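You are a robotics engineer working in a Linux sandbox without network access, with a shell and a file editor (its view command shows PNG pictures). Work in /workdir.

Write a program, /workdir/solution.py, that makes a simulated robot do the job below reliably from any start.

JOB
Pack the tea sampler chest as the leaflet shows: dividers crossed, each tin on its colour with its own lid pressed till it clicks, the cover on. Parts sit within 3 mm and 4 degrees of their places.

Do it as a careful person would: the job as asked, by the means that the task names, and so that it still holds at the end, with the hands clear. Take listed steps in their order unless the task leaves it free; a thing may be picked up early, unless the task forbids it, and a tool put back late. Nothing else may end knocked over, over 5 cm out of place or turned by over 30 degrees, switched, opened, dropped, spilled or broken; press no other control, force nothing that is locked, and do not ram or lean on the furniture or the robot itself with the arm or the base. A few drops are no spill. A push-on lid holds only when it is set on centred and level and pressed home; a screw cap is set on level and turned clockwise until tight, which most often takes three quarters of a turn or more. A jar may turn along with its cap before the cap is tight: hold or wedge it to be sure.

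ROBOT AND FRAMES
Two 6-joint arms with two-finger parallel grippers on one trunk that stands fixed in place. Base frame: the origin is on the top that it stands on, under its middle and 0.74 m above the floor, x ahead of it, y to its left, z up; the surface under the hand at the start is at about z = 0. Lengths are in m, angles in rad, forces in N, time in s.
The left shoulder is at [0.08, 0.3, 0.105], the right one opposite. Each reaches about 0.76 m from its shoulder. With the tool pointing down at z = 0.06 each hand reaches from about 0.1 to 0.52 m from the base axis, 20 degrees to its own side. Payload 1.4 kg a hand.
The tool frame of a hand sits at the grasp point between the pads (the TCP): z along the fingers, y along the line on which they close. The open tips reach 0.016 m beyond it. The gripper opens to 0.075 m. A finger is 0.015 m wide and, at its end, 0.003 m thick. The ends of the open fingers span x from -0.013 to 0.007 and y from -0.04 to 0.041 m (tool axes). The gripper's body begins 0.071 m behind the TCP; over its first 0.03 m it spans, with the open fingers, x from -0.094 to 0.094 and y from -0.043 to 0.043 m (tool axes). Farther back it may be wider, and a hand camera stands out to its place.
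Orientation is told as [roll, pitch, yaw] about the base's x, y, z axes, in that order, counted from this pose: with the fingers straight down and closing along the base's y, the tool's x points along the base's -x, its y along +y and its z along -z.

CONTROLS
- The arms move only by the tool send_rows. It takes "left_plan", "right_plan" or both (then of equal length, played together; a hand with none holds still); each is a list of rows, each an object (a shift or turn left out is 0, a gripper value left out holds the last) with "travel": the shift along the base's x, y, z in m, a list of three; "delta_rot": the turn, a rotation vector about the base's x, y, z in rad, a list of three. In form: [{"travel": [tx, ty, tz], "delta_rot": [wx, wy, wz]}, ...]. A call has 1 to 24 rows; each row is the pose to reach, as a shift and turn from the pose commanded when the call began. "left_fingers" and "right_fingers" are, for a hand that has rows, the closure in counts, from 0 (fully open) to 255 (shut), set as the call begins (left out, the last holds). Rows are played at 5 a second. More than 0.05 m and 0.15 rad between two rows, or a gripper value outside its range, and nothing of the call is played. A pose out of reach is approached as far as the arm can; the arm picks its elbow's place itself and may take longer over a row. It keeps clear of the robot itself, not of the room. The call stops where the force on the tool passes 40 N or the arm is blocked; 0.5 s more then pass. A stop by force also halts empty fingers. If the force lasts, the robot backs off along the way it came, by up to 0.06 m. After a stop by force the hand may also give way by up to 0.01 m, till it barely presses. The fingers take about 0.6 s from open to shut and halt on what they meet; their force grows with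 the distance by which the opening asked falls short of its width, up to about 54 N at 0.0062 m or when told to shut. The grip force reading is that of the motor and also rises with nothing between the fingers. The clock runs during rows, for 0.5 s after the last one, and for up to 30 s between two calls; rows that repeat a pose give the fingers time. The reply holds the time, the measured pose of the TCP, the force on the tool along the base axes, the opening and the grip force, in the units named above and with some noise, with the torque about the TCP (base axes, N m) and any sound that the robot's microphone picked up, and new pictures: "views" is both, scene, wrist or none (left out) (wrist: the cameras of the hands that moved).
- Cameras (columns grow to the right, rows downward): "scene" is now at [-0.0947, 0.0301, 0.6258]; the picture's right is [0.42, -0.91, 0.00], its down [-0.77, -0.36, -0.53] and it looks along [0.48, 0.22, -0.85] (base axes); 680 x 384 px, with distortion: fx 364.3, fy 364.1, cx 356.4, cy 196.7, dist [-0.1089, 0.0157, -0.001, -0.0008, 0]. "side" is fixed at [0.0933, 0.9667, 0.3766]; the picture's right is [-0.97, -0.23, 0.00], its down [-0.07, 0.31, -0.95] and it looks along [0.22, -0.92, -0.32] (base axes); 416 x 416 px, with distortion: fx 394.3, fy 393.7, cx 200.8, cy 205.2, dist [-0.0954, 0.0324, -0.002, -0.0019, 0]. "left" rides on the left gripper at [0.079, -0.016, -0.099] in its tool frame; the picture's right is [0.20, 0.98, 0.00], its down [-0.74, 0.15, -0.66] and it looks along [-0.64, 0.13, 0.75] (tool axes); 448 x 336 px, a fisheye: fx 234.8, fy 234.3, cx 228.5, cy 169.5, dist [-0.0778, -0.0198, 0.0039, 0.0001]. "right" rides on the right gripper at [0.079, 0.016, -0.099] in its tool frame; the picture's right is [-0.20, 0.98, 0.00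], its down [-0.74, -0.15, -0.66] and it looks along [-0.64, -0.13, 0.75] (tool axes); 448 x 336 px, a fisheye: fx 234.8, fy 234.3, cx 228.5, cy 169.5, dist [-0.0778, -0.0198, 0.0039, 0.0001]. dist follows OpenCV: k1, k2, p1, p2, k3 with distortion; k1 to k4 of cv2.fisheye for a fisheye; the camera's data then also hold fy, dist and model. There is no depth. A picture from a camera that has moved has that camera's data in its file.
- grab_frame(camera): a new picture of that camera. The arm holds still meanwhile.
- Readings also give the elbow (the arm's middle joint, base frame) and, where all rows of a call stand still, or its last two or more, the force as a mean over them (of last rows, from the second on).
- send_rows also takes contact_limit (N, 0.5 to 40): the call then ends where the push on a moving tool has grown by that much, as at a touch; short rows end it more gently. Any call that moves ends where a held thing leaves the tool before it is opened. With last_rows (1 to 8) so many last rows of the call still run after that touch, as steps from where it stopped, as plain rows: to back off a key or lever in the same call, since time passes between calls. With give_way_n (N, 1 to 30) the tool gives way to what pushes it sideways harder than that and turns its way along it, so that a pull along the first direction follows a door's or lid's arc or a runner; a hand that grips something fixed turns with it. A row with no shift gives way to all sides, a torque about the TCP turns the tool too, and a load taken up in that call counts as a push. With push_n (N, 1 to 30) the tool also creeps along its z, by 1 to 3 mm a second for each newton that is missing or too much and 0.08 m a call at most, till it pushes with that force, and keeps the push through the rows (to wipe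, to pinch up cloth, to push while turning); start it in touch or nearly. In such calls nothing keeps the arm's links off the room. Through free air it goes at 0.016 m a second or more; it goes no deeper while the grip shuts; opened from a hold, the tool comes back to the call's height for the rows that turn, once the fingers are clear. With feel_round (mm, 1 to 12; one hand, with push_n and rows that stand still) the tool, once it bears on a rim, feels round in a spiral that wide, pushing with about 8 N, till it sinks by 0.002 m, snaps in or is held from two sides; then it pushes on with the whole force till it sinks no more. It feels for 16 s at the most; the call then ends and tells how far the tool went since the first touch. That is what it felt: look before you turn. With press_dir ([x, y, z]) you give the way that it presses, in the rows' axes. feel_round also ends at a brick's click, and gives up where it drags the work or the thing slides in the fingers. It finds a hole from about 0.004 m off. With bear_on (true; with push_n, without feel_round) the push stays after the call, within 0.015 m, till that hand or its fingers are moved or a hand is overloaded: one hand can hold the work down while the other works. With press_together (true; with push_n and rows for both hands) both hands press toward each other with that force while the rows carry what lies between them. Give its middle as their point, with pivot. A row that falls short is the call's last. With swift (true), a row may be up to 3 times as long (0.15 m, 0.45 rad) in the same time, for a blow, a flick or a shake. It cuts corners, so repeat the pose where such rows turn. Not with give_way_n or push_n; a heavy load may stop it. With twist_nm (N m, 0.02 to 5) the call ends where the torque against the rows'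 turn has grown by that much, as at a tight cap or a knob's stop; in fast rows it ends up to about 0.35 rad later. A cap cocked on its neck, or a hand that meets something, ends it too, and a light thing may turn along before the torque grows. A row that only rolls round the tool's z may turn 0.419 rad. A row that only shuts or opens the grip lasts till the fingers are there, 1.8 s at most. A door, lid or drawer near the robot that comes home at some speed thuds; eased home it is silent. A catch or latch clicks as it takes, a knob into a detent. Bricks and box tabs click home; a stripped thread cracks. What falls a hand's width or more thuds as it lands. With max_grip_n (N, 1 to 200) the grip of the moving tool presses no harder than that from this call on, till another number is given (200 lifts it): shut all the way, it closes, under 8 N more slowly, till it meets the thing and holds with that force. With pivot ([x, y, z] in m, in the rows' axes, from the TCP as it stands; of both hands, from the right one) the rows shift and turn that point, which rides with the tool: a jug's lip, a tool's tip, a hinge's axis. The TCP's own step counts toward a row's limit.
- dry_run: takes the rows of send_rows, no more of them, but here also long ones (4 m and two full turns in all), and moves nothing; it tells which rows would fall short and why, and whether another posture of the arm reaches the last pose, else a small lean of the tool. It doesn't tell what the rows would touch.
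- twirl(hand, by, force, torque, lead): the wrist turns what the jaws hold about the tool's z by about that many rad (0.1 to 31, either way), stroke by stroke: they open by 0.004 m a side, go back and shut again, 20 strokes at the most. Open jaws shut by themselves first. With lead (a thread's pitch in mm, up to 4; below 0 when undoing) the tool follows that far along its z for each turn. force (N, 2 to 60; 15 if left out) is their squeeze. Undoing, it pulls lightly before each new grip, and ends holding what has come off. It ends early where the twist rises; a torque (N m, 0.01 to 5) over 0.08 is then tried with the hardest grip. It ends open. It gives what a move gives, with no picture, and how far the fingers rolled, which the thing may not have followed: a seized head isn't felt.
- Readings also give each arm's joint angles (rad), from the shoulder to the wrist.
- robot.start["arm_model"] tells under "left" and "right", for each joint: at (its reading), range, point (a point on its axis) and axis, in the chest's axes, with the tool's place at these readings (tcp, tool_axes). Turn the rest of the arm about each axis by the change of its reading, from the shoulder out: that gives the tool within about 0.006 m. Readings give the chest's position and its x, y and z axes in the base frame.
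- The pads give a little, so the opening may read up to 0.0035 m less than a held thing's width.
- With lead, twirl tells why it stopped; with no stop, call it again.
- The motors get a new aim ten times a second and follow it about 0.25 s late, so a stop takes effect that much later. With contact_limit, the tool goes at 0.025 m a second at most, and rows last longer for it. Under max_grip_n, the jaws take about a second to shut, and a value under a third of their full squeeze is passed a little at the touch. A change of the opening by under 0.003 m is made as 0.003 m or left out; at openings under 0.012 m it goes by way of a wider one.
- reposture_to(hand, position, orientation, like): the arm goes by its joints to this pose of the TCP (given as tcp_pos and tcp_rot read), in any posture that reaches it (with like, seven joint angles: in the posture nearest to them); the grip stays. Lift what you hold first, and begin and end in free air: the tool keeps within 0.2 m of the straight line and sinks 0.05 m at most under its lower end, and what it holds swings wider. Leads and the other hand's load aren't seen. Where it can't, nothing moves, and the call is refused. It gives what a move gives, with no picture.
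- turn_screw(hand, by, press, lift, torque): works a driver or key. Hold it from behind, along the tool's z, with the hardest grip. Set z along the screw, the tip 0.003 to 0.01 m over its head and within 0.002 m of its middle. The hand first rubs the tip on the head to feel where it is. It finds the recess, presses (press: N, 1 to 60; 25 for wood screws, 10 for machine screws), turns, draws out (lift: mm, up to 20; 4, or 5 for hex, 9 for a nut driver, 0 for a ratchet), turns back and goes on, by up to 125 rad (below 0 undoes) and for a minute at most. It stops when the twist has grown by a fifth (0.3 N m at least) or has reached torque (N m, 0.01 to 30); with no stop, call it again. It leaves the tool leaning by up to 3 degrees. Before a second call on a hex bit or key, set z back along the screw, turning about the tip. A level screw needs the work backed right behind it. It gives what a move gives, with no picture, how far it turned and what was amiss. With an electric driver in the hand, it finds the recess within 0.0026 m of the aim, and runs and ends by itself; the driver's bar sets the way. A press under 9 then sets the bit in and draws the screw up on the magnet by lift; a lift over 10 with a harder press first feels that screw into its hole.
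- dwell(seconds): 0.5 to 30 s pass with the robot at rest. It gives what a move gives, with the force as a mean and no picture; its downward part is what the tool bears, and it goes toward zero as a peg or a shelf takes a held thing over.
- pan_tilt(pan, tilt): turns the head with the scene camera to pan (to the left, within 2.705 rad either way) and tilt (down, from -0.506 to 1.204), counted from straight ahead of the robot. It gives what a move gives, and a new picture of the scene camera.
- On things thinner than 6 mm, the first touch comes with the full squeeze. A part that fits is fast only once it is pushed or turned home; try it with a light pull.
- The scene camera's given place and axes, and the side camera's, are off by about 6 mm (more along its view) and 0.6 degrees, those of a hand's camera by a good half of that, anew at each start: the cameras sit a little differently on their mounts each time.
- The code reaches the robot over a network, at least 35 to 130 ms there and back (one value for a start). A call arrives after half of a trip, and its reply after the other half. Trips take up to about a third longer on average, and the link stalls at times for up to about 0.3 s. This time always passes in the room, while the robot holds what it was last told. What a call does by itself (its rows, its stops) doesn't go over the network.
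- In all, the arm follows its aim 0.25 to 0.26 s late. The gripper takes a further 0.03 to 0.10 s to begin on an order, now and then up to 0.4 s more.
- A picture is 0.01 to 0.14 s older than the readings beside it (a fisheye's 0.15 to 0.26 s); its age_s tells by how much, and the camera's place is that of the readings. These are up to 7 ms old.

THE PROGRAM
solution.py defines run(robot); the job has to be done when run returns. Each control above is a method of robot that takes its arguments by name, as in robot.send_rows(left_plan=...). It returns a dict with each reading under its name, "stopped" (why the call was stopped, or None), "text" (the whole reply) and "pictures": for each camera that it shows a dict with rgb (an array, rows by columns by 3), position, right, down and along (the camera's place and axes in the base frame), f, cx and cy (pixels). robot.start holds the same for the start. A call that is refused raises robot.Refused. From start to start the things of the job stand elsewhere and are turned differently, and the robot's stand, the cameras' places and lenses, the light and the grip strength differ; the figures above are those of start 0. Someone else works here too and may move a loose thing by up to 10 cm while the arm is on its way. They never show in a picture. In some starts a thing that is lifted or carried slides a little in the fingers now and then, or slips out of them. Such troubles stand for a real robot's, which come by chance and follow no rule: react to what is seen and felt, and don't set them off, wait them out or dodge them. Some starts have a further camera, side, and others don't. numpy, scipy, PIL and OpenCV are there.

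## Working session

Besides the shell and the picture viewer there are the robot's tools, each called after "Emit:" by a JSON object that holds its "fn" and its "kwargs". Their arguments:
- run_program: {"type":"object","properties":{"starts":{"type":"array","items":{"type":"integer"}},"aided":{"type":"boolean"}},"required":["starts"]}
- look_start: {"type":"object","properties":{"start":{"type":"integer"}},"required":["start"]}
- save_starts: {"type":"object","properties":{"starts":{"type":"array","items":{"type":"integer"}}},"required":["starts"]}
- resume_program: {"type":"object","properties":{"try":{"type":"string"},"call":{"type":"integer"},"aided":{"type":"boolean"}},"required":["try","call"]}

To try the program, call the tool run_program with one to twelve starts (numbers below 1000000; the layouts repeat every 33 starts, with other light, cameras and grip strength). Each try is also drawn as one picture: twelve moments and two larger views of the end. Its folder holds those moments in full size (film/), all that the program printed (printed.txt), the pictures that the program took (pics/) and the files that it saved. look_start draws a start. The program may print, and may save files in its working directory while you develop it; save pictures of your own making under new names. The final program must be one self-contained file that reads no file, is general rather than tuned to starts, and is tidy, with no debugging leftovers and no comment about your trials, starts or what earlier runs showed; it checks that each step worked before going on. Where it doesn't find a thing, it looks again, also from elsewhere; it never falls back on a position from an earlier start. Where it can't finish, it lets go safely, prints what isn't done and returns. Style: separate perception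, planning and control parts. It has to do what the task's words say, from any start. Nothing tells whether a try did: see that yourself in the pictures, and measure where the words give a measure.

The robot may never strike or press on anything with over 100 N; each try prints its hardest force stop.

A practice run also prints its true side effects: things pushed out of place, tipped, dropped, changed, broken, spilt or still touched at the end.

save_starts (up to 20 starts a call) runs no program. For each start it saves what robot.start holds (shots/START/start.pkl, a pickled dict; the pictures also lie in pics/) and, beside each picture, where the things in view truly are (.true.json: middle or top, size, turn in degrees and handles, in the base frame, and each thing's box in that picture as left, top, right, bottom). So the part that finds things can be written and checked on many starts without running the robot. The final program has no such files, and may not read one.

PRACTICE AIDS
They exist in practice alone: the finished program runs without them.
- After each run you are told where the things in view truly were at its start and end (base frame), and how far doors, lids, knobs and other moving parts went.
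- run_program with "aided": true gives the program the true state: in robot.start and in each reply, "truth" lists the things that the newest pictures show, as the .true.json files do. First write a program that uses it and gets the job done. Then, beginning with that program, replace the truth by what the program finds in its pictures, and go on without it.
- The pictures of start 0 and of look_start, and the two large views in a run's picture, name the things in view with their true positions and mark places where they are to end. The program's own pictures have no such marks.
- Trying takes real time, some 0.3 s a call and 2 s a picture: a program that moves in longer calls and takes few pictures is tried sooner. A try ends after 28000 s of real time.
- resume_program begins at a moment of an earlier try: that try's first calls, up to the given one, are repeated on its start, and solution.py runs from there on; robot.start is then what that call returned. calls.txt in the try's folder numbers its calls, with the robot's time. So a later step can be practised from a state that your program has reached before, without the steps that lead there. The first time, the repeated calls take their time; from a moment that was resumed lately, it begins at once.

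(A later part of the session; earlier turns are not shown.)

```bash
cd /workdir && ls -la . src tools tmp runs | head -120 && wc -l src/* tools/*.py
```

```text
.:
total 44
drwxr-xr-x  9 agent agent 4096 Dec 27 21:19 .
drwxr-xr-x 22 root  root  4096 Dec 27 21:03 ..
drwxr-xr-x  2 agent agent 4096 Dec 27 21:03 pics
drwxr-xr-x  7 agent agent 4096 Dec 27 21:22 runs
drwxr-xr-x 35 agent agent 4096 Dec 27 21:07 shots
-rw-r--r--  1 agent agent 4737 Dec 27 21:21 solution.py
drwxr-xr-x  2 agent agent 4096 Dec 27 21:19 src
drwxr-xr-x  3 agent agent 4096 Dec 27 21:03 start0
drwxr-xr-x  2 agent agent 4096 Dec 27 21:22 tmp
drwxr-xr-x  2 agent agent 4096 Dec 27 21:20 tools

runs:
total 28
drwxr-xr-x 7 agent agent 4096 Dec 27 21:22 .
drwxr-xr-x 9 agent agent 4096 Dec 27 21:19 ..
drwxr-xr-x 3 agent agent 4096 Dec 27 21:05 002_start1
drwxr-xr-x 4 agent agent 4096 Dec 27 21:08 004_start16
drwxr-xr-x 4 agent agent 4096 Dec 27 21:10 005_start16
drwxr-xr-x 4 agent agent 4096 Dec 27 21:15 006_start16
drwxr-xr-x 4 agent agent 4096 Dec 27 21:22 007_start30

src:
total 44
drwxr-xr-x 2 agent agent  4096 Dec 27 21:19 .
drwxr-xr-x 9 agent agent  4096 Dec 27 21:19 ..
-rw-r--r-- 1 agent agent  8978 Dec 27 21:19 a_geometry.py
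-rw-r--r-- 1 agent agent  6040 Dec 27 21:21 b_models.py
-rw-r--r-- 1 agent agent 14999 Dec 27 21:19 c_vision.py

tmp:
total 6612
drwxr-xr-x 2 agent agent    4096 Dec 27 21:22 .
drwxr-xr-x 9 agent agent    4096 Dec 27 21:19 ..
-rw-r--r-- 1 agent agent    1704 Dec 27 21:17 c1.py
-rw-r--r-- 1 agent agent    1558 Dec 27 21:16 f1.py
-rw-r--r-- 1 agent agent 3164861 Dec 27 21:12 g1.pkl
-rw-r--r-- 1 agent agent    2293 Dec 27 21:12 g1.py
-rw-r--r-- 1 agent agent     569 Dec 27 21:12 g2.py
-rw-r--r-- 1 agent agent    1871 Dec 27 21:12 g3.py
-rw-r--r-- 1 agent agent     641 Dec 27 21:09 k.py
-rw-r--r-- 1 agent agent  131602 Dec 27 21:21 kin.pkl
-rw-r--r-- 1 agent agent 1633316 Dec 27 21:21 m.png
-rw-r--r-- 1 agent agent 1775631 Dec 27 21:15 m2.png
-rw-r--r-- 1 agent agent     772 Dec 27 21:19 t1.py
-rw-r--r-- 1 agent agent    1500 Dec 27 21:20 t2.py
-rw-r--r-- 1 agent agent    1484 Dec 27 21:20 t3.py
-rw-r--r-- 1 agent agent    1187 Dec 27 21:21 t4.py
-rw-r--r-- 1 agent agent     835 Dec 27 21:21 t5.py
-rw-r--r-- 1 agent agent     929 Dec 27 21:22 t5b.py

tools:
total 72
drwxr-xr-x 2 agent agent  4096 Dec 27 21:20 .
drwxr-xr-x 9 agent agent  4096 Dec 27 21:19 ..
-rw-r--r-- 1 agent agent   559 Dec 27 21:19 build.py
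-rw-r--r-- 1 agent agent  1768 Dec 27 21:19 dv.py
-rw-r--r-- 1 agent agent  3750 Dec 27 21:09 exlib.py
-rw-r--r-- 1 agent agent  3438 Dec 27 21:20 geom.py
-rw-r--r-- 1 agent agent   827 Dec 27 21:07 mont.py
-rw-r--r-- 1 agent agent 30015 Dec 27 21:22 sol.py
-rw-r--r-- 1 agent agent   902 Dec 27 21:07 tab.py
-rw-r--r-- 1 agent agent  2772 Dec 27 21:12 vis.py
-rw-r--r-- 1 agent agent   254 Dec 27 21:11 zoom.py
  232 src/a_geometry.py
  141 src/b_models.py
  263 src/c_vision.py
   10 tools/build.py
   27 tools/dv.py
   69 tools/exlib.py
   55 tools/geom.py
   14 tools/mont.py
  634 tools/sol.py
   11 tools/tab.py
   51 tools/vis.py
    6 tools/zoom.py
 1513 total
```

```bash
cd /workdir && cat src/a_geometry.py src/b_models.py
```

```text
"""Packs the tea sampler chest: dividers, tins, lids and cover, in the leaflet's order.

The file has five parts: geometry, the models of the robot and the things, perception,
planning and control.  Lengths are in metres, angles in radians, poses are 4 x 4 matrices.
"""
import itertools
from dataclasses import dataclass, field

import cv2
import numpy as np
from scipy.ndimage import gaussian_filter1d, maximum_filter1d, uniform_filter1d
from scipy.optimize import least_squares
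from scipy.spatial import ConvexHull
from scipy.spatial.transform import Rotation

# ======================================================================================
# Geometry
# ======================================================================================

MM = 1e-3
DEG = np.pi / 180


def rigid(rotation=None, position=(0, 0, 0)):
    pose = np.eye(4)
    if rotation is not None:
        pose[:3, :3] = rotation
    pose[:3, 3] = position
    return pose


def shift(x=0.0, y=0.0, z=0.0):
    return rigid(None, (x, y, z))


def turn(axis, angle):
    """A pure turn about the x (0), y (1) or z (2) axis."""
    pose = np.eye(4)
    i, j = (axis + 1) % 3, (axis + 2) % 3
    pose[i, i] = pose[j, j] = np.cos(angle)
    pose[j, i] = np.sin(angle)
    pose[i, j] = -pose[j, i]
    return pose


def upright(x, y, z=0.0, yaw=0.0):
    return shift(x, y, z) @ turn(2, yaw)


def inverse(pose):
    return rigid(pose[:3, :3].T, -pose[:3, :3].T @ pose[:3, 3])


def carry(pose, points):
    return np.asarray(points) @ pose[:3, :3].T + pose[:3, 3]


def rotvec(rotation):
    return Rotation.from_matrix(rotation[:3, :3]).as_rotvec()


def from_twist(twist):
    return rigid(Rotation.from_rotvec(twist[3:]).as_matrix(), twist[:3])


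def to_twist(pose):
    return np.r_[pose[:3, 3], rotvec(pose)]


def difference(goal, pose):
    """Shift and turn, along the parent's axes, that bring pose to goal."""
    return np.r_[goal[:3, 3] - pose[:3, 3], rotvec(goal[:3, :3] @ pose[:3, :3].T)]


def displaced(pose, step):
    """The pose after a shift and a turn along the parent's axes."""
    return rigid(Rotation.from_rotvec(step[3:]).as_matrix() @ pose[:3, :3], pose[:3, 3] + step[:3])


def yaw_of(pose):
    return np.arctan2(pose[1, 0], pose[0, 0])


def lean_of(pose):
    return np.arccos(np.clip(pose[2, 2], -1, 1))


def wrap(angle, period=2 * np.pi):
    return (angle + period / 2) % period - period / 2


def norm(vectors):
    return np.linalg.norm(vectors, axis=-1)


def unit(vectors):
    return vectors / (norm(vectors)[..., None] + 1e-12)


class Hull:
    """A convex solid, given by its corners."""

    def __init__(self, corners, material, edged=True):
        self.corners = np.array(corners, float)
        self.material = self.top = material
        self.planes = np.unique(ConvexHull(self.corners).equations.round(7), axis=0)
        self.samples = self._edge_samples() if edged else None

    def _edge_samples(self):
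        on_face = np.abs(self.corners @ self.planes[:, :3].T + self.planes[:, 3]) < 1e-6
        rows = []
        for i, j in itertools.combinations(range(len(self.corners)), 2):
            faces = np.flatnonzero(on_face[i] & on_face[j])
            if len(faces) >= 2:
                a, b = self.corners[i], self.corners[j]
                count = max(1, int(norm(b - a) / (2.5 * MM)))
                rows += [np.r_[a + (b - a) * (k + 0.5) / count, unit(b - a), faces[:2]]
                         for k in range(count)]
        return np.array(rows)

    def edges(self, eye):
        """Points and tangents on the edges that face the eye."""
        if self.samples is None:
            return np.zeros((0, 3)), np.zeros((0, 3))
        facing = self.planes[:, :3] @ eye + self.planes[:, 3] > 0
        front = facing[self.samples[:, 6:].astype(int)].any(1)
        return self.samples[front, :3], self.samples[front, 3:6]

    def hit(self, eye, rays):
        """Distance along each ray (inf for a miss) and the surface normal there."""
        rate = rays @ self.planes[:, :3].T
        rate[np.abs(rate) < 1e-9] = 1e-9
        reach = -(self.planes[:, :3] @ eye + self.planes[:, 3]) / rate
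        entering = np.where(rate < 0, reach, -np.inf)
        face = entering.argmax(1)
        near = entering[np.arange(len(rays)), face]
        far = np.where(rate > 0, reach, np.inf).min(1)
        return np.where((near < far) & (near > 0), near, np.inf), self.planes[face, :3]

    def gap(self, points):
        """Signed distance of points from the solid (a lower bound near corners)."""
        return (points @ self.planes[:, :3].T + self.planes[:, 3]).max(1)


def box(x, y, z, material, edged=True):
    """A box from three (low, high) spans in millimetres."""
    return Hull(np.array(list(itertools.product(x, y, z))) * MM, material, edged)


class Drum:
    """An upright cylinder; the sizes are given in millimetres."""

    def __init__(self, radius, z, material, top=None, at=(0, 0), edged=True):
        self.radius, self.low, self.high = radius * MM, z[0] * MM, z[1] * MM
        self.centre = np.array(at) * MM
        self.material, self.top, self.edged = material, top or material, edged
        self.corners = np.array([[*(self.centre + self.radius * np.array(side)), height]
                                 for side in itertools.product((-1, 1), repeat=2)
                                 for height in (self.low, self.high)])

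    def edges(self, eye):
        if not self.edged:
            return np.zeros((0, 3)), np.zeros((0, 3))
        angles = np.linspace(0, 2 * np.pi, max(24, int(self.radius * 2800)), endpoint=False)
        radial = np.c_[np.cos(angles), np.sin(angles), 0 * angles]
        ring = radial * self.radius + [*self.centre, 0]
        tangents = np.c_[-radial[:, 1], radial[:, 0], 0 * angles]
        points, directions = [ring + [0, 0, self.high]], [tangents]
        towards = eye[:2] - self.centre
        if self.high - self.low > MM and norm(towards) > self.radius:
            front = radial[:, :2] @ towards > self.radius
            points.append(ring[front] + [0, 0, self.low])
            directions.append(tangents[front])
            heights = np.arange(self.low + 1.5 * MM, self.high - MM, 2.5 * MM)
            for side in (-1, 1):
                angle = np.arctan2(towards[1], towards[0]) + side * np.arccos(self.radius / norm(towards))
                foot = self.centre + self.radius * np.array([np.cos(angle), np.sin(angle)])
                points.append(np.c_[np.tile(foot, (len(heights), 1)), heights])
                directions.append(np.tile([0.0, 0.0, 1.0], (len(heights), 1)))
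        return np.vstack(points), np.vstack(directions)

    def hit(self, eye, rays):
        offset = eye[:2] - self.centre
        a = (rays[:, :2] ** 2).sum(1) + 1e-12
        b = rays[:, :2] @ offset
        disc = b * b - a * (offset @ offset - self.radius ** 2)
        root = np.sqrt(np.maximum(disc, 0))
        rise = np.where(np.abs(rays[:, 2]) < 1e-9, 1e-9, rays[:, 2])
        caps = np.sort(np.c_[(self.low - eye[2]) / rise, (self.high - eye[2]) / rise], 1)
        wall = (-b - root) / a
        near, far = np.maximum(wall, caps[:, 0]), np.minimum((-b + root) / a, caps[:, 1])
        radial = np.c_[(offset + rays[:, :2] * wall[:, None]) / self.radius, 0 * a]
        normals = np.where((wall > caps[:, 0])[:, None], radial, np.c_[0 * a, 0 * a, -np.sign(rise)])
        return np.where((disc > 0) & (near < far) & (near > 0), near, np.inf), normals

    def gap(self, points):
        side = norm(points[:, :2] - self.centre) - self.radius
        cap = np.maximum(self.low - points[:, 2], points[:, 2] - self.high)
        return np.where((side > 0) & (cap > 0), np.hypot(side, cap), np.maximum(side, cap))


class Body:
    """Solids that move together; its pose is counted from its parent, or from the base."""

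    def __init__(self, name, solids=(), pose=None, parent=None):
        self.name, self.solids, self.parent = name, list(solids), parent
        self.pose = np.eye(4) if pose is None else pose
        corners = np.vstack([solid.corners for solid in solids]) if solids else np.zeros((1, 3))
        self.middle = (corners.min(0) + corners.max(0)) / 2
        self.size = norm(corners - self.middle).max()

    def world(self):
        return self.pose if self.parent is None else self.parent.world() @ self.pose

    def rides_on(self, other):
        return self is other or (self.parent is not None and self.parent.rides_on(other))

    def attach(self, parent):
        """Changes the parent and keeps the place."""
        world = self.world()
        self.parent = parent
        self.pose = world if parent is None else inverse(parent.world()) @ world

    def gap(self, points):
        local = carry(inverse(self.world()), points)
        gaps = norm(local - self.middle) - self.size
        near = gaps < 0.04
        if near.any():
            gaps[near] = np.min([solid.gap(local[near]) for solid in self.solids], axis=0)
        return gaps


# ======================================================================================
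# Models: the arms, the hands and the things
# ======================================================================================

SIDES = {"left": 1, "right": -1}
TOOL_DOWN = rigid(np.diag([-1.0, 1.0, -1.0]))
OPEN_WIDTH = 0.075


class Kinematics:
    """One arm. Its angles are: swing, shoulder, elbow, wrist pitch, wrist roll, tool turn;
    all are zero with the upper arm upright, the forearm ahead and the tool down."""

    UPPER, FORE, DROP = 0.264, np.array([0.245, 0.0, 0.06]), 0.074
    SHOULDER, TOOL = np.array([0.02, 0.0, 0.105]), np.array([0.044, 0.0, 0.1663])
    AXES = (2, 1, 1, 1, 0, 2)
    LOW = np.array([-2.5, -1.536, -1.536, -3.107, -1.536, -2.059])
    HIGH = np.array([2.5, 2.059, 1.483, -0.035, 1.536, 2.059])

    def __init__(self, side):
        self.base = np.array([0.06, 0.3 * SIDES[side], 0.0])
        self.links = [rigid(None, step) for step in (
            self.base, self.SHOULDER, (0, 0, self.UPPER), self.FORE, (0, 0, -self.DROP), (0, 0, 0))]
        self.flange = TOOL_DOWN @ rigid(None, self.TOOL)

    def frames(self, angles):
        """The frames after each joint, then the tool's."""
        frames, pose = [], np.eye(4)
        for link, axis, angle in zip(self.links, self.AXES, angles):
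            pose = pose @ link @ turn(axis, angle)
            frames.append(pose)
        return frames + [pose @ self.flange]

    def forward(self, angles):
        return self.frames(angles)[-1]

    def jacobian(self, angles):
        """Shift and turn of the tool, along the base's axes, for each joint."""
        frames = self.frames(angles)
        axes = np.array([frame[:3, axis] for frame, axis in zip(frames, self.AXES)])
        levers = frames[-1][:3, 3] - np.array([frame[:3, 3] for frame in frames[:-1]])
        return np.c_[np.cross(axes, levers), axes].T

    def solve(self, pose):
        """The angles for a tool pose, or None where the arm is too short."""
        wrist = pose[:3, 3] - pose[:3, :3] @ self.TOOL - self.base
        swing = np.arctan2(wrist[1], wrist[0])
        back = turn(2, -swing)[:3, :3]
        hand = back @ pose[:3, :3] @ TOOL_DOWN[:3, :3]
        pitch = np.arctan2(hand[0, 2], hand[2, 2])
        roll = -np.arcsin(np.clip(hand[1, 2], -1, 1))
        spin = np.arctan2(hand[1, 0], hand[1, 1])
        x, _, z = back @ wrist + self.DROP * np.array([np.sin(pitch), 0, np.cos(pitch)]) - self.SHOULDER
        span, fore = np.hypot(x, z), norm(self.FORE)
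        if not 0.05 < span < self.UPPER + fore - 0.002:
            return None
        shoulder = np.arctan2(x, z) - np.arccos((span ** 2 + self.UPPER ** 2 - fore ** 2) / (2 * span * self.UPPER))
        forearm = np.arctan2(self.FORE[2], self.FORE[0]) - np.arctan2(
            z - self.UPPER * np.cos(shoulder), x - self.UPPER * np.sin(shoulder))
        return np.array([swing, shoulder, forearm - shoulder, pitch - forearm, roll, spin])

    def room(self, angles):
        """How far the tightest joint is from its end."""
        if angles is None:
            return -1.0
        return min((angles - self.LOW).min(), (self.HIGH - angles).min())


# A finger in the tool's frame, in millimetres: z, back x, front x, inner y, outer y.
FINGER = np.array([[15.5, -4.0, 7.0, 0.07, 3.5],
                   [-0.4, -18.0, 5.4, 0.13, 5.2],
                   [-48.6, -64.0, 6.9, 3.7, 23.1],
                   [-71.0, -70.0, 6.9, 3.7, 23.2]])


def finger_solids(sign):
    def corners(row):
        z, back, front, inner, outer = row
        return [(x, sign * y, z) for x in (back, front) for y in (inner, outer)]
    return [Hull(np.array(corners(a) + corners(b)) * MM, "finger") for a, b in zip(FINGER, FINGER[1:])]


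def palm_solids():
    return [box((-90, 12), (-62, 62), (-110, -66), "hidden", edged=False)]


COLOURS = ("red", "yellow", "green", "blue")
FLOOR, LEDGE, RIM = 8 * MM, 29.5 * MM, 42 * MM
SPOTS = {"red": (-32.75, 30.75), "yellow": (32.75, 30.75), "green": (-32.75, -30.75), "blue": (32.75, -30.75)}
DIVIDER_LENGTH = {"dark": 134 * MM, "pale": 126 * MM}
DIVIDER_HEIGHT = 33 * MM
TIN_HEIGHT, LID_HEIGHT = 58 * MM, 15 * MM


def frame_solids(inner, outer, z, material):
    """Four walls round a rectangle, from its inner and outer half sizes."""
    (a, b), (c, d) = inner, outer
    return [box((-c, c), (b, d), z, material), box((-c, c), (-d, -b), z, material),
            box((a, c), (-b, b), z, material), box((-c, -a), (-b, b), z, material)]


def chest_solids():
    return (frame_solids((64.1, 60.1), (72, 68), (8, 41.5), "wood")
            + frame_solids((72, 68), (78, 74), (0.8, 29), "wood")
            + [box((-72, 72), (-68, 68), (0.8, 8), "floor", edged=False)]
            + [Drum(21, (8, 8.3), colour, at=SPOTS[colour]) for colour in COLOURS])


def cover_solids():
    return (frame_solids((73.5, 69.5), (77.5, 73.5), (0, 49), "wood")
            + [box((-73.5, 73.5), (-69.5, 69.5), (46, 48.5), "glass", edged=False),
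               box((-77.5, 77.5), (-8, 8), (48.5, 51), "wood"), box((-8, 8), (-73.5, 73.5), (48.5, 51), "wood"),
               Drum(5, (51, 57), "brass", edged=False), Drum(10, (57, 69), "brass")])


def tin_solids(colour):
    return [Drum(27, (0, 43), colour + " label", top="steel"), Drum(25.5, (43, 58), "steel", edged=False),
            Drum(24.3, (57.9, 58.05), "tea")]


def lid_solids(colour):
    return [Drum(27.3, (0, 14.7), colour)]


def divider_solids(shade):
    half = DIVIDER_LENGTH[shade] / MM / 2
    return [box((-half, half), (-1.5, 1.5), (0, 33), shade)]


def block_solids():
    lugs = [box((x - 8, x + 8), (y + side * 2, y + side * 7), (8, 20), "block")
            for x in (-42, 42) for y in (-26, 26) for side in (-1, 1)]
    return [box((-55, 55), (-36, 36), (0, 8), "block")] + lugs


def leaflet_solids():
    """A board that leans back on a wedge; it faces its own -y."""
    corners = [(x, y, z) for x in (-210, 210) for y, z in ((-96, 0), (60, 0), (96, 265))]
    return [Hull(np.array(corners) * MM, "paper")]
```

```bash
cd /workdir && cat src/c_vision.py
```

```text
# ======================================================================================
# Perception: pictures, colours and the fitting of models to edges
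# ======================================================================================

# Log colours against the table top: red over green, blue over green, brightness; then how
# widely the hue and the brightness stray.
MATERIALS = {
    "table": (0.0, 0.0, -0.1, 0.05, 0.35), "hidden": (0.0, 0.0, -1.0, 0.3, 1.0),
    "finger": (0.02, 0.02, -0.95, 0.06, 0.4), "paper": (0.04, -0.04, 0.25, 0.06, 0.3),
    "red": (0.95, -0.11, -0.7, 0.07, 0.4), "yellow": (0.26, -1.18, -0.4, 0.07, 0.4),
    "green": (-0.52, -0.46, -0.7, 0.08, 0.4), "blue": (-0.44, 0.47, -0.6, 0.08, 0.4),
    "red label": (0.85, -0.1, -0.8, 0.08, 0.5), "yellow label": (0.26, -1.05, -0.65, 0.08, 0.5),
    "green label": (-0.45, -0.4, -0.85, 0.09, 0.5), "blue label": (-0.4, 0.43, -0.75, 0.09, 0.5),
    "wood": (0.41, -0.31, -0.85, 0.06, 0.5), "floor": (0.43, -0.36, -0.85, 0.06, 0.45),
    "block": (0.28, -0.36, -0.6, 0.06, 0.4), "pale": (0.2, -0.37, -0.3, 0.06, 0.4),
    "dark": (0.28, -0.2, -1.25, 0.08, 0.4), "brass": (0.29, -1.05, -0.8, 0.1, 0.6),
    "glass": (0.0, 0.01, -0.4, 0.08, 0.35), "steel": (0.03, -0.04, -0.2, 0.1, 0.5),
    "tea": (0.12, -0.04, -1.05, 0.07, 0.35),
}
MATERIAL_INDEX = {name: index for index, name in enumerate(MATERIALS)}
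MATERIAL_TABLE = np.array(list(MATERIALS.values()), np.float32)
TABLE, HIDDEN = MATERIAL_INDEX["table"], MATERIAL_INDEX["hidden"]


def likeness(tones, material):
    """How well log colours suit a material (an index, or one per colour), from 0 to 1."""
    u, v, light, hue_spread, light_spread = np.moveaxis(MATERIAL_TABLE[material], -1, 0)
    strength = np.hypot(u, v)
    cos, sin = np.cos(np.arctan2(v, u)), np.sin(np.arctan2(v, u))
    along = (tones[..., 0] * cos + tones[..., 1] * sin - strength) / (hue_spread + 0.27 * strength)
    across = (tones[..., 1] * cos - tones[..., 0] * sin) / (hue_spread + 0.04 * strength)
    misfit = along ** 2 + across ** 2 + ((tones[..., 2] - light) / light_spread) ** 2
    return (1 + misfit / 8) ** -4


class Picture:
    """One camera picture with its lens, its stated pose and its white balance."""

    def __init__(self, shot):
        self.rgb = np.asarray(shot["rgb"], np.float32)
        self.focal = np.array([shot["f"], shot.get("fy", shot["f"])])
        self.centre = np.array([shot["cx"], shot["cy"]])
        self.dist = np.r_[shot.get("dist", []), np.zeros(5)][:5]
        self.fisheye = shot.get("model") == "fisheye"
        axes = np.array([shot["right"], shot["down"], shot["along"]], float).T
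        self.pose = rigid(Rotation.from_matrix(axes).as_matrix(), shot["position"])
        logs = np.log(self.rgb[::3, ::3].reshape(-1, 3) + 6)
        logs = logs[logs.mean(1) > np.percentile(logs.mean(1), 35)]
        casts = logs - logs.mean(1, keepdims=True)
        cast = np.zeros(3)
        for width in (0.15, 0.08, 0.05):
            grey = np.abs(casts - cast).max(1) < width
            cast = np.median(casts[grey], 0) if grey.any() else cast
        self.white = (cast + np.percentile(logs[grey].mean(1) if grey.any() else logs, 35)).astype(np.float32)

    def tones(self, rgb):
        logs = np.log(np.maximum(rgb, 0) + 6) - self.white
        return np.stack([logs[..., 0] - logs[..., 1], logs[..., 2] - logs[..., 1], logs.mean(-1)], -1)

    def project(self, points):
        """Pixels of points that are given in the camera's frame."""
        k = self.dist
        if self.fisheye:
            radius = norm(points[..., :2]) + 1e-12
            angle = np.minimum(np.arctan2(radius, points[..., 2]), 1.6)
            square = angle ** 2
            scale = angle * (1 + square * (k[0] + square * (k[1] + square * (k[2] + square * k[3])))) / radius
            return points[..., :2] * scale[..., None] * self.focal + self.centre
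        flat = points[..., :2] / np.maximum(points[..., 2:], 1e-3)
        x, y, square = flat[..., 0], flat[..., 1], np.minimum((flat ** 2).sum(-1), 2.5)
        skew = np.stack([2 * k[2] * x * y + k[3] * (square + 2 * x * x),
                         2 * k[3] * x * y + k[2] * (square + 2 * y * y)], -1) * (square < 2.5)[..., None]
        scale = 1 + square * (k[0] + square * (k[1] + square * k[4]))
        return (flat * scale[..., None] + skew) * self.focal + self.centre

    def shows(self, pixels, border=3):
        height, width = self.rgb.shape[:2]
        inside = ((pixels > border) & (pixels < [width - 1 - border, height - 1 - border])).all(-1)
        if self.fisheye:
            inside &= norm(pixels - self.centre) < 0.95 * self.focal[0] - border
        return inside

    def sample(self, pixels, image=None):
        pixels = pixels.astype(np.float32)
        return cv2.remap(self.rgb if image is None else image, pixels[..., 0], pixels[..., 1],
                         cv2.INTER_LINEAR, borderMode=cv2.BORDER_REPLICATE)


def cast_rays(bodies, camera, rays):
    """For rays in the camera's frame: the distance, material, body, solid and upward part of
    the normal of the first thing that each meets."""
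    count = len(rays)
    depth, material = np.full(count, np.inf), np.full(count, TABLE)
    owner, part, facing_up = np.full(count, -1), np.full(count, -1), np.ones(count)
    for index, body in enumerate(bodies):
        world = body.world()
        view = inverse(world) @ camera
        eye, local = view[:3, 3], rays @ view[:3, :3].T
        offset = body.middle - eye
        near = np.flatnonzero(offset @ offset - np.maximum(local @ offset, 0) ** 2 < body.size ** 2)
        for number, solid in enumerate(body.solids if len(near) else ()):
            reach, normals = solid.hit(eye, local[near])
            first = reach < depth[near]
            chosen, normals = near[first], normals[first]
            depth[chosen], owner[chosen], part[chosen] = reach[first], index, number
            material[chosen] = np.where(normals[:, 2] > 0.9, MATERIAL_INDEX[solid.top], MATERIAL_INDEX[solid.material])
            facing_up[chosen] = normals @ world[2, :3]
    return depth, material, owner, part, facing_up


class Outline:
    """The model edges that a camera should see, with the materials on both their sides."""

    SIDE_STEP = 1.6

    def __init__(self, picture, camera, bodies, wanted):
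        self.picture, pose = picture, camera.world()
        rows = []
        for index, body in enumerate(bodies):
            view = inverse(pose) @ body.world()
            eye = inverse(view)[:3, 3]
            for number, solid in enumerate(body.solids if body in wanted else ()):
                points, tangents = solid.edges(eye)
                rows.append(np.c_[carry(view, points), tangents @ view[:3, :3].T,
                                  np.full(len(points), index), np.full(len(points), number)])
        rows = np.vstack(rows)
        across = np.cross(unit(rows[:, :3]), rows[:, 3:6])
        keep = picture.shows(picture.project(rows[:, :3]), 4) & (rows[:, 2] > 0.01) & (norm(across) > 0.25)
        points, across, owner, part = rows[keep, :3], unit(across[keep]), *rows[keep, 6:].T.astype(int)
        rays, distance = unit(points), norm(points)
        step = across * self.SIDE_STEP / picture.focal[0]
        cast = cast_rays(bodies, pose, unit(np.vstack([rays - step, rays + step, rays])))
        depth, material, met, met_part, facing_up = (np.reshape(values, (3, -1)) for values in cast)
        own = (met[:2] == owner) & (met_part[:2] == part)
        covered = (depth[:2] < distance - 4 * MM) & (met[:2] != owner)
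        contrast = norm((MATERIAL_TABLE[material[0], :3] - MATERIAL_TABLE[material[1], :3]) * [1, 1, 0.5])
        self.brighter = np.where(contrast < 0.15, np.round(facing_up[1] - facing_up[0]), 0)
        crease = (self.brighter != 0) & own.all(0) & (material[0] == MATERIAL_INDEX["wood"])
        keep = ((depth[2] > distance - 1.2 * MM) & own.any(0) & ~covered.any(0)
                & (material[:2] != HIDDEN).all(0) & ((contrast >= 0.15) | crease))
        self.points, self.owner, self.material = points[keep], owner[keep], material[:2, keep]
        self.brighter, self.bodies = self.brighter[keep], bodies
        self.pixels = picture.project(self.points)
        slopes = np.stack([picture.project(self.points + 1e-5 * axis) - self.pixels for axis in np.eye(3)], -1) / 1e-5
        along = unit(np.einsum("nij,nj->ni", slopes, np.cross(across[keep], rays[keep])))
        self.normals = np.c_[along[:, 1], -along[:, 0]]
        self.normals *= np.sign(np.einsum("ni,nij,nj->n", self.normals, slopes, across[keep]))[:, None]
        self.pull = np.einsum("ni,nij->nj", self.normals, slopes)

    def jacobian(self, camera, freedoms):
        """How many pixels each edge point moves along its normal for each freedom."""
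        columns = []
        for node, spread in freedoms.items():
            frame = inverse(camera.world()) @ node.world()
            moves = np.array([float(body.rides_on(node)) - camera.rides_on(node) for body in self.bodies])
            lever = np.cross(self.points - frame[:3, 3], self.pull)
            twist = np.c_[self.pull @ frame[:3, :3], lever @ frame[:3, :3]]
            columns.append(moves[self.owner, None] * twist @ spread)
        return np.hstack(columns)

    def search(self, reach):
        """Offsets along the normals, and how much each looks like the expected edge."""
        offsets = np.arange(-reach - 3, reach + 3.01, 0.5)
        line = self.pixels[:, None] + self.normals[:, None] * offsets[:, None]
        along = np.c_[-self.normals[:, 1], self.normals[:, 0]][:, None]
        profile = np.mean([self.picture.sample(line + k * along) for k in (-1, 0, 1)], axis=0)
        slope = norm(gaussian_filter1d(profile, 1.2, axis=1, order=1))
        smooth = self.picture.tones(uniform_filter1d(profile, 3, axis=1))
        sides = smooth[:, 2:-10], smooth[:, 10:-2]
        own = [likeness(sides[k], self.material[k][:, None]) for k in (0, 1)]
        swapped = [likeness(sides[k], self.material[1 - k][:, None]) for k in (0, 1)]
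        for k in (0, 1):
            unknown = (self.material[k] == TABLE)[:, None]
            own[k] = np.where(unknown, np.maximum(own[k], 0.3 * (1 - swapped[k] / (own[1 - k] + 1e-6))), own[k])
        fit = np.sqrt(own[0] * own[1])
        told = own[0] * own[1] / (own[0] * own[1] + own[0] * swapped[1] + swapped[0] * own[1] + 1e-9)
        shading = np.clip((sides[1][..., 2] - sides[0][..., 2]) * self.brighter[:, None] / 0.3, 0, 1)
        change = norm(sides[1] - sides[0])
        match = np.sqrt(fit) * np.where(self.brighter[:, None] != 0, 0.7 * shading, np.clip(2.5 * told - 0.7, 0, 1))
        left, middle, right = slope[:, 5:-7], slope[:, 6:-6], slope[:, 7:-5]
        peak = (middle >= left) & (middle > right) & self.picture.shows(line[:, 6:-6])
        fine = 0.25 * (right - left) / np.maximum(2 * middle - left - right, 1e-6)
        score = peak * match * np.clip(change / 0.25, 0, 1) * middle / maximum_filter1d(middle, 7, axis=1).clip(1e-6)
        return offsets[6:-6] + peak * fine, score


@dataclass
class Fit:
    """The outcome of a fit: edge points expected and found for each body, and the remaining
    uncertainty of each freed node (a covariance along its own axes)."""
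    expected: dict = field(default_factory=dict)
    found: dict = field(default_factory=dict)
    covariance: dict = field(default_factory=dict)
    strain: float = 0.0

    def share(self, body):
        return self.found.get(body, 0) / max(self.expected.get(body, 0), 1)

    def confirms(self, body, share=0.55, points=30):
        return self.found.get(body, 0) >= points and self.share(body) >= share


def loose(x=0.0, y=0.0, z=0.0, roll=0.0, pitch=0.0, yaw=0.0):
    """The freedom of a node: standard deviations in millimetres and degrees along its axes."""
    spread = np.r_[np.array([x, y, z]) * MM, np.array([roll, pitch, yaw]) * DEG]
    return np.diag(spread)[:, spread > 0]


def best_guess(slopes, score, state):
    """A coarse search, over the freedoms' likely values, for the best match of all edges."""
    generator = np.random.default_rng(0)
    chosen = generator.permutation(len(score))[:350]
    slopes, score = slopes[chosen], score[chosen]
    size, middle = slopes.shape[1], score.shape[1] // 2
    mean, spread = -state, 1.3 * np.eye(size)
    for blur in (7, 5, 4, 3, 2.5, 2):
        soft = gaussian_filter1d(maximum_filter1d(score, 3, axis=1), blur, axis=1, mode="constant") * blur
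        soft = np.pad(np.minimum(soft, 1.2), ((0, 0), (1, 1)))
        steps = mean + generator.standard_normal((700, size)) @ spread.T
        steps[0], steps[1] = 0, mean
        index = np.clip(np.rint(2 * steps @ slopes.T).astype(int) + middle + 1, 0, soft.shape[1] - 1)
        merit = soft[np.arange(len(soft)), index].mean(1) - 0.004 * ((steps + state) ** 2).sum(1)
        elite = steps[np.argsort(-merit)[:40]]
        mean = elite[:15].mean(0)
        spread = np.linalg.cholesky(np.atleast_2d(np.cov(elite.T)) + 1e-5 * np.eye(size))
    return mean


def fit_edges(picture, camera, bodies, freedoms, wanted=None, reaches=(16, 5, 3), noise=1.0):
    """Moves the freed nodes until the edges of the wanted bodies lie on the picture's."""
    wanted = bodies if wanted is None else wanted
    origins = {node: node.pose for node in freedoms}
    ends = np.cumsum([0] + [spread.shape[1] for spread in freedoms.values()])
    state, fit = np.zeros(ends[-1]), Fit()
    for reach in reaches:
        outline = Outline(picture, camera, bodies, wanted)
        if len(outline.points) < 8:
            return Fit()
        slopes = outline.jacobian(camera, freedoms)
        offsets, score = outline.search(reach)
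        step = best_guess(slopes, score, state) if reach > 6 else np.zeros(len(state))
        rows = np.arange(len(score))
        for width in (2.5, 2.0, 1.5, 1.2, 1.0) if reach > 3 else (1.5, 1.0, 0.8, 0.7, 0.7):
            misses = offsets - (slopes @ step)[:, None]
            merit = score / (1 + (misses / width) ** 2) ** 2
            best = merit.argmax(1)
            weight, miss = merit[rows, best] / noise ** 2, misses[rows, best]
            information = slopes.T @ (slopes * weight[:, None]) + np.eye(len(state))
            step = step + np.linalg.solve(information, slopes.T @ (weight * miss) - state - step)
        state = state + step
        covariance = np.linalg.inv(information)
        for (node, spread), a, b in zip(freedoms.items(), ends, ends[1:]):
            node.pose = origins[node] @ from_twist(spread @ state[a:b])
            fit.covariance[node] = spread @ covariance[a:b, a:b] @ spread.T
    matched = (score[rows, best] > 0.15) & (np.abs(miss) < 1.0)
    for index, body in enumerate(bodies):
        fit.expected[body] = int((outline.owner == index).sum())
        fit.found[body] = int(matched[outline.owner == index].sum())
    fit.strain = float(np.abs(state).max())
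    fit.debug = (outline, matched, miss, weight)  # DEV
    return fit
```

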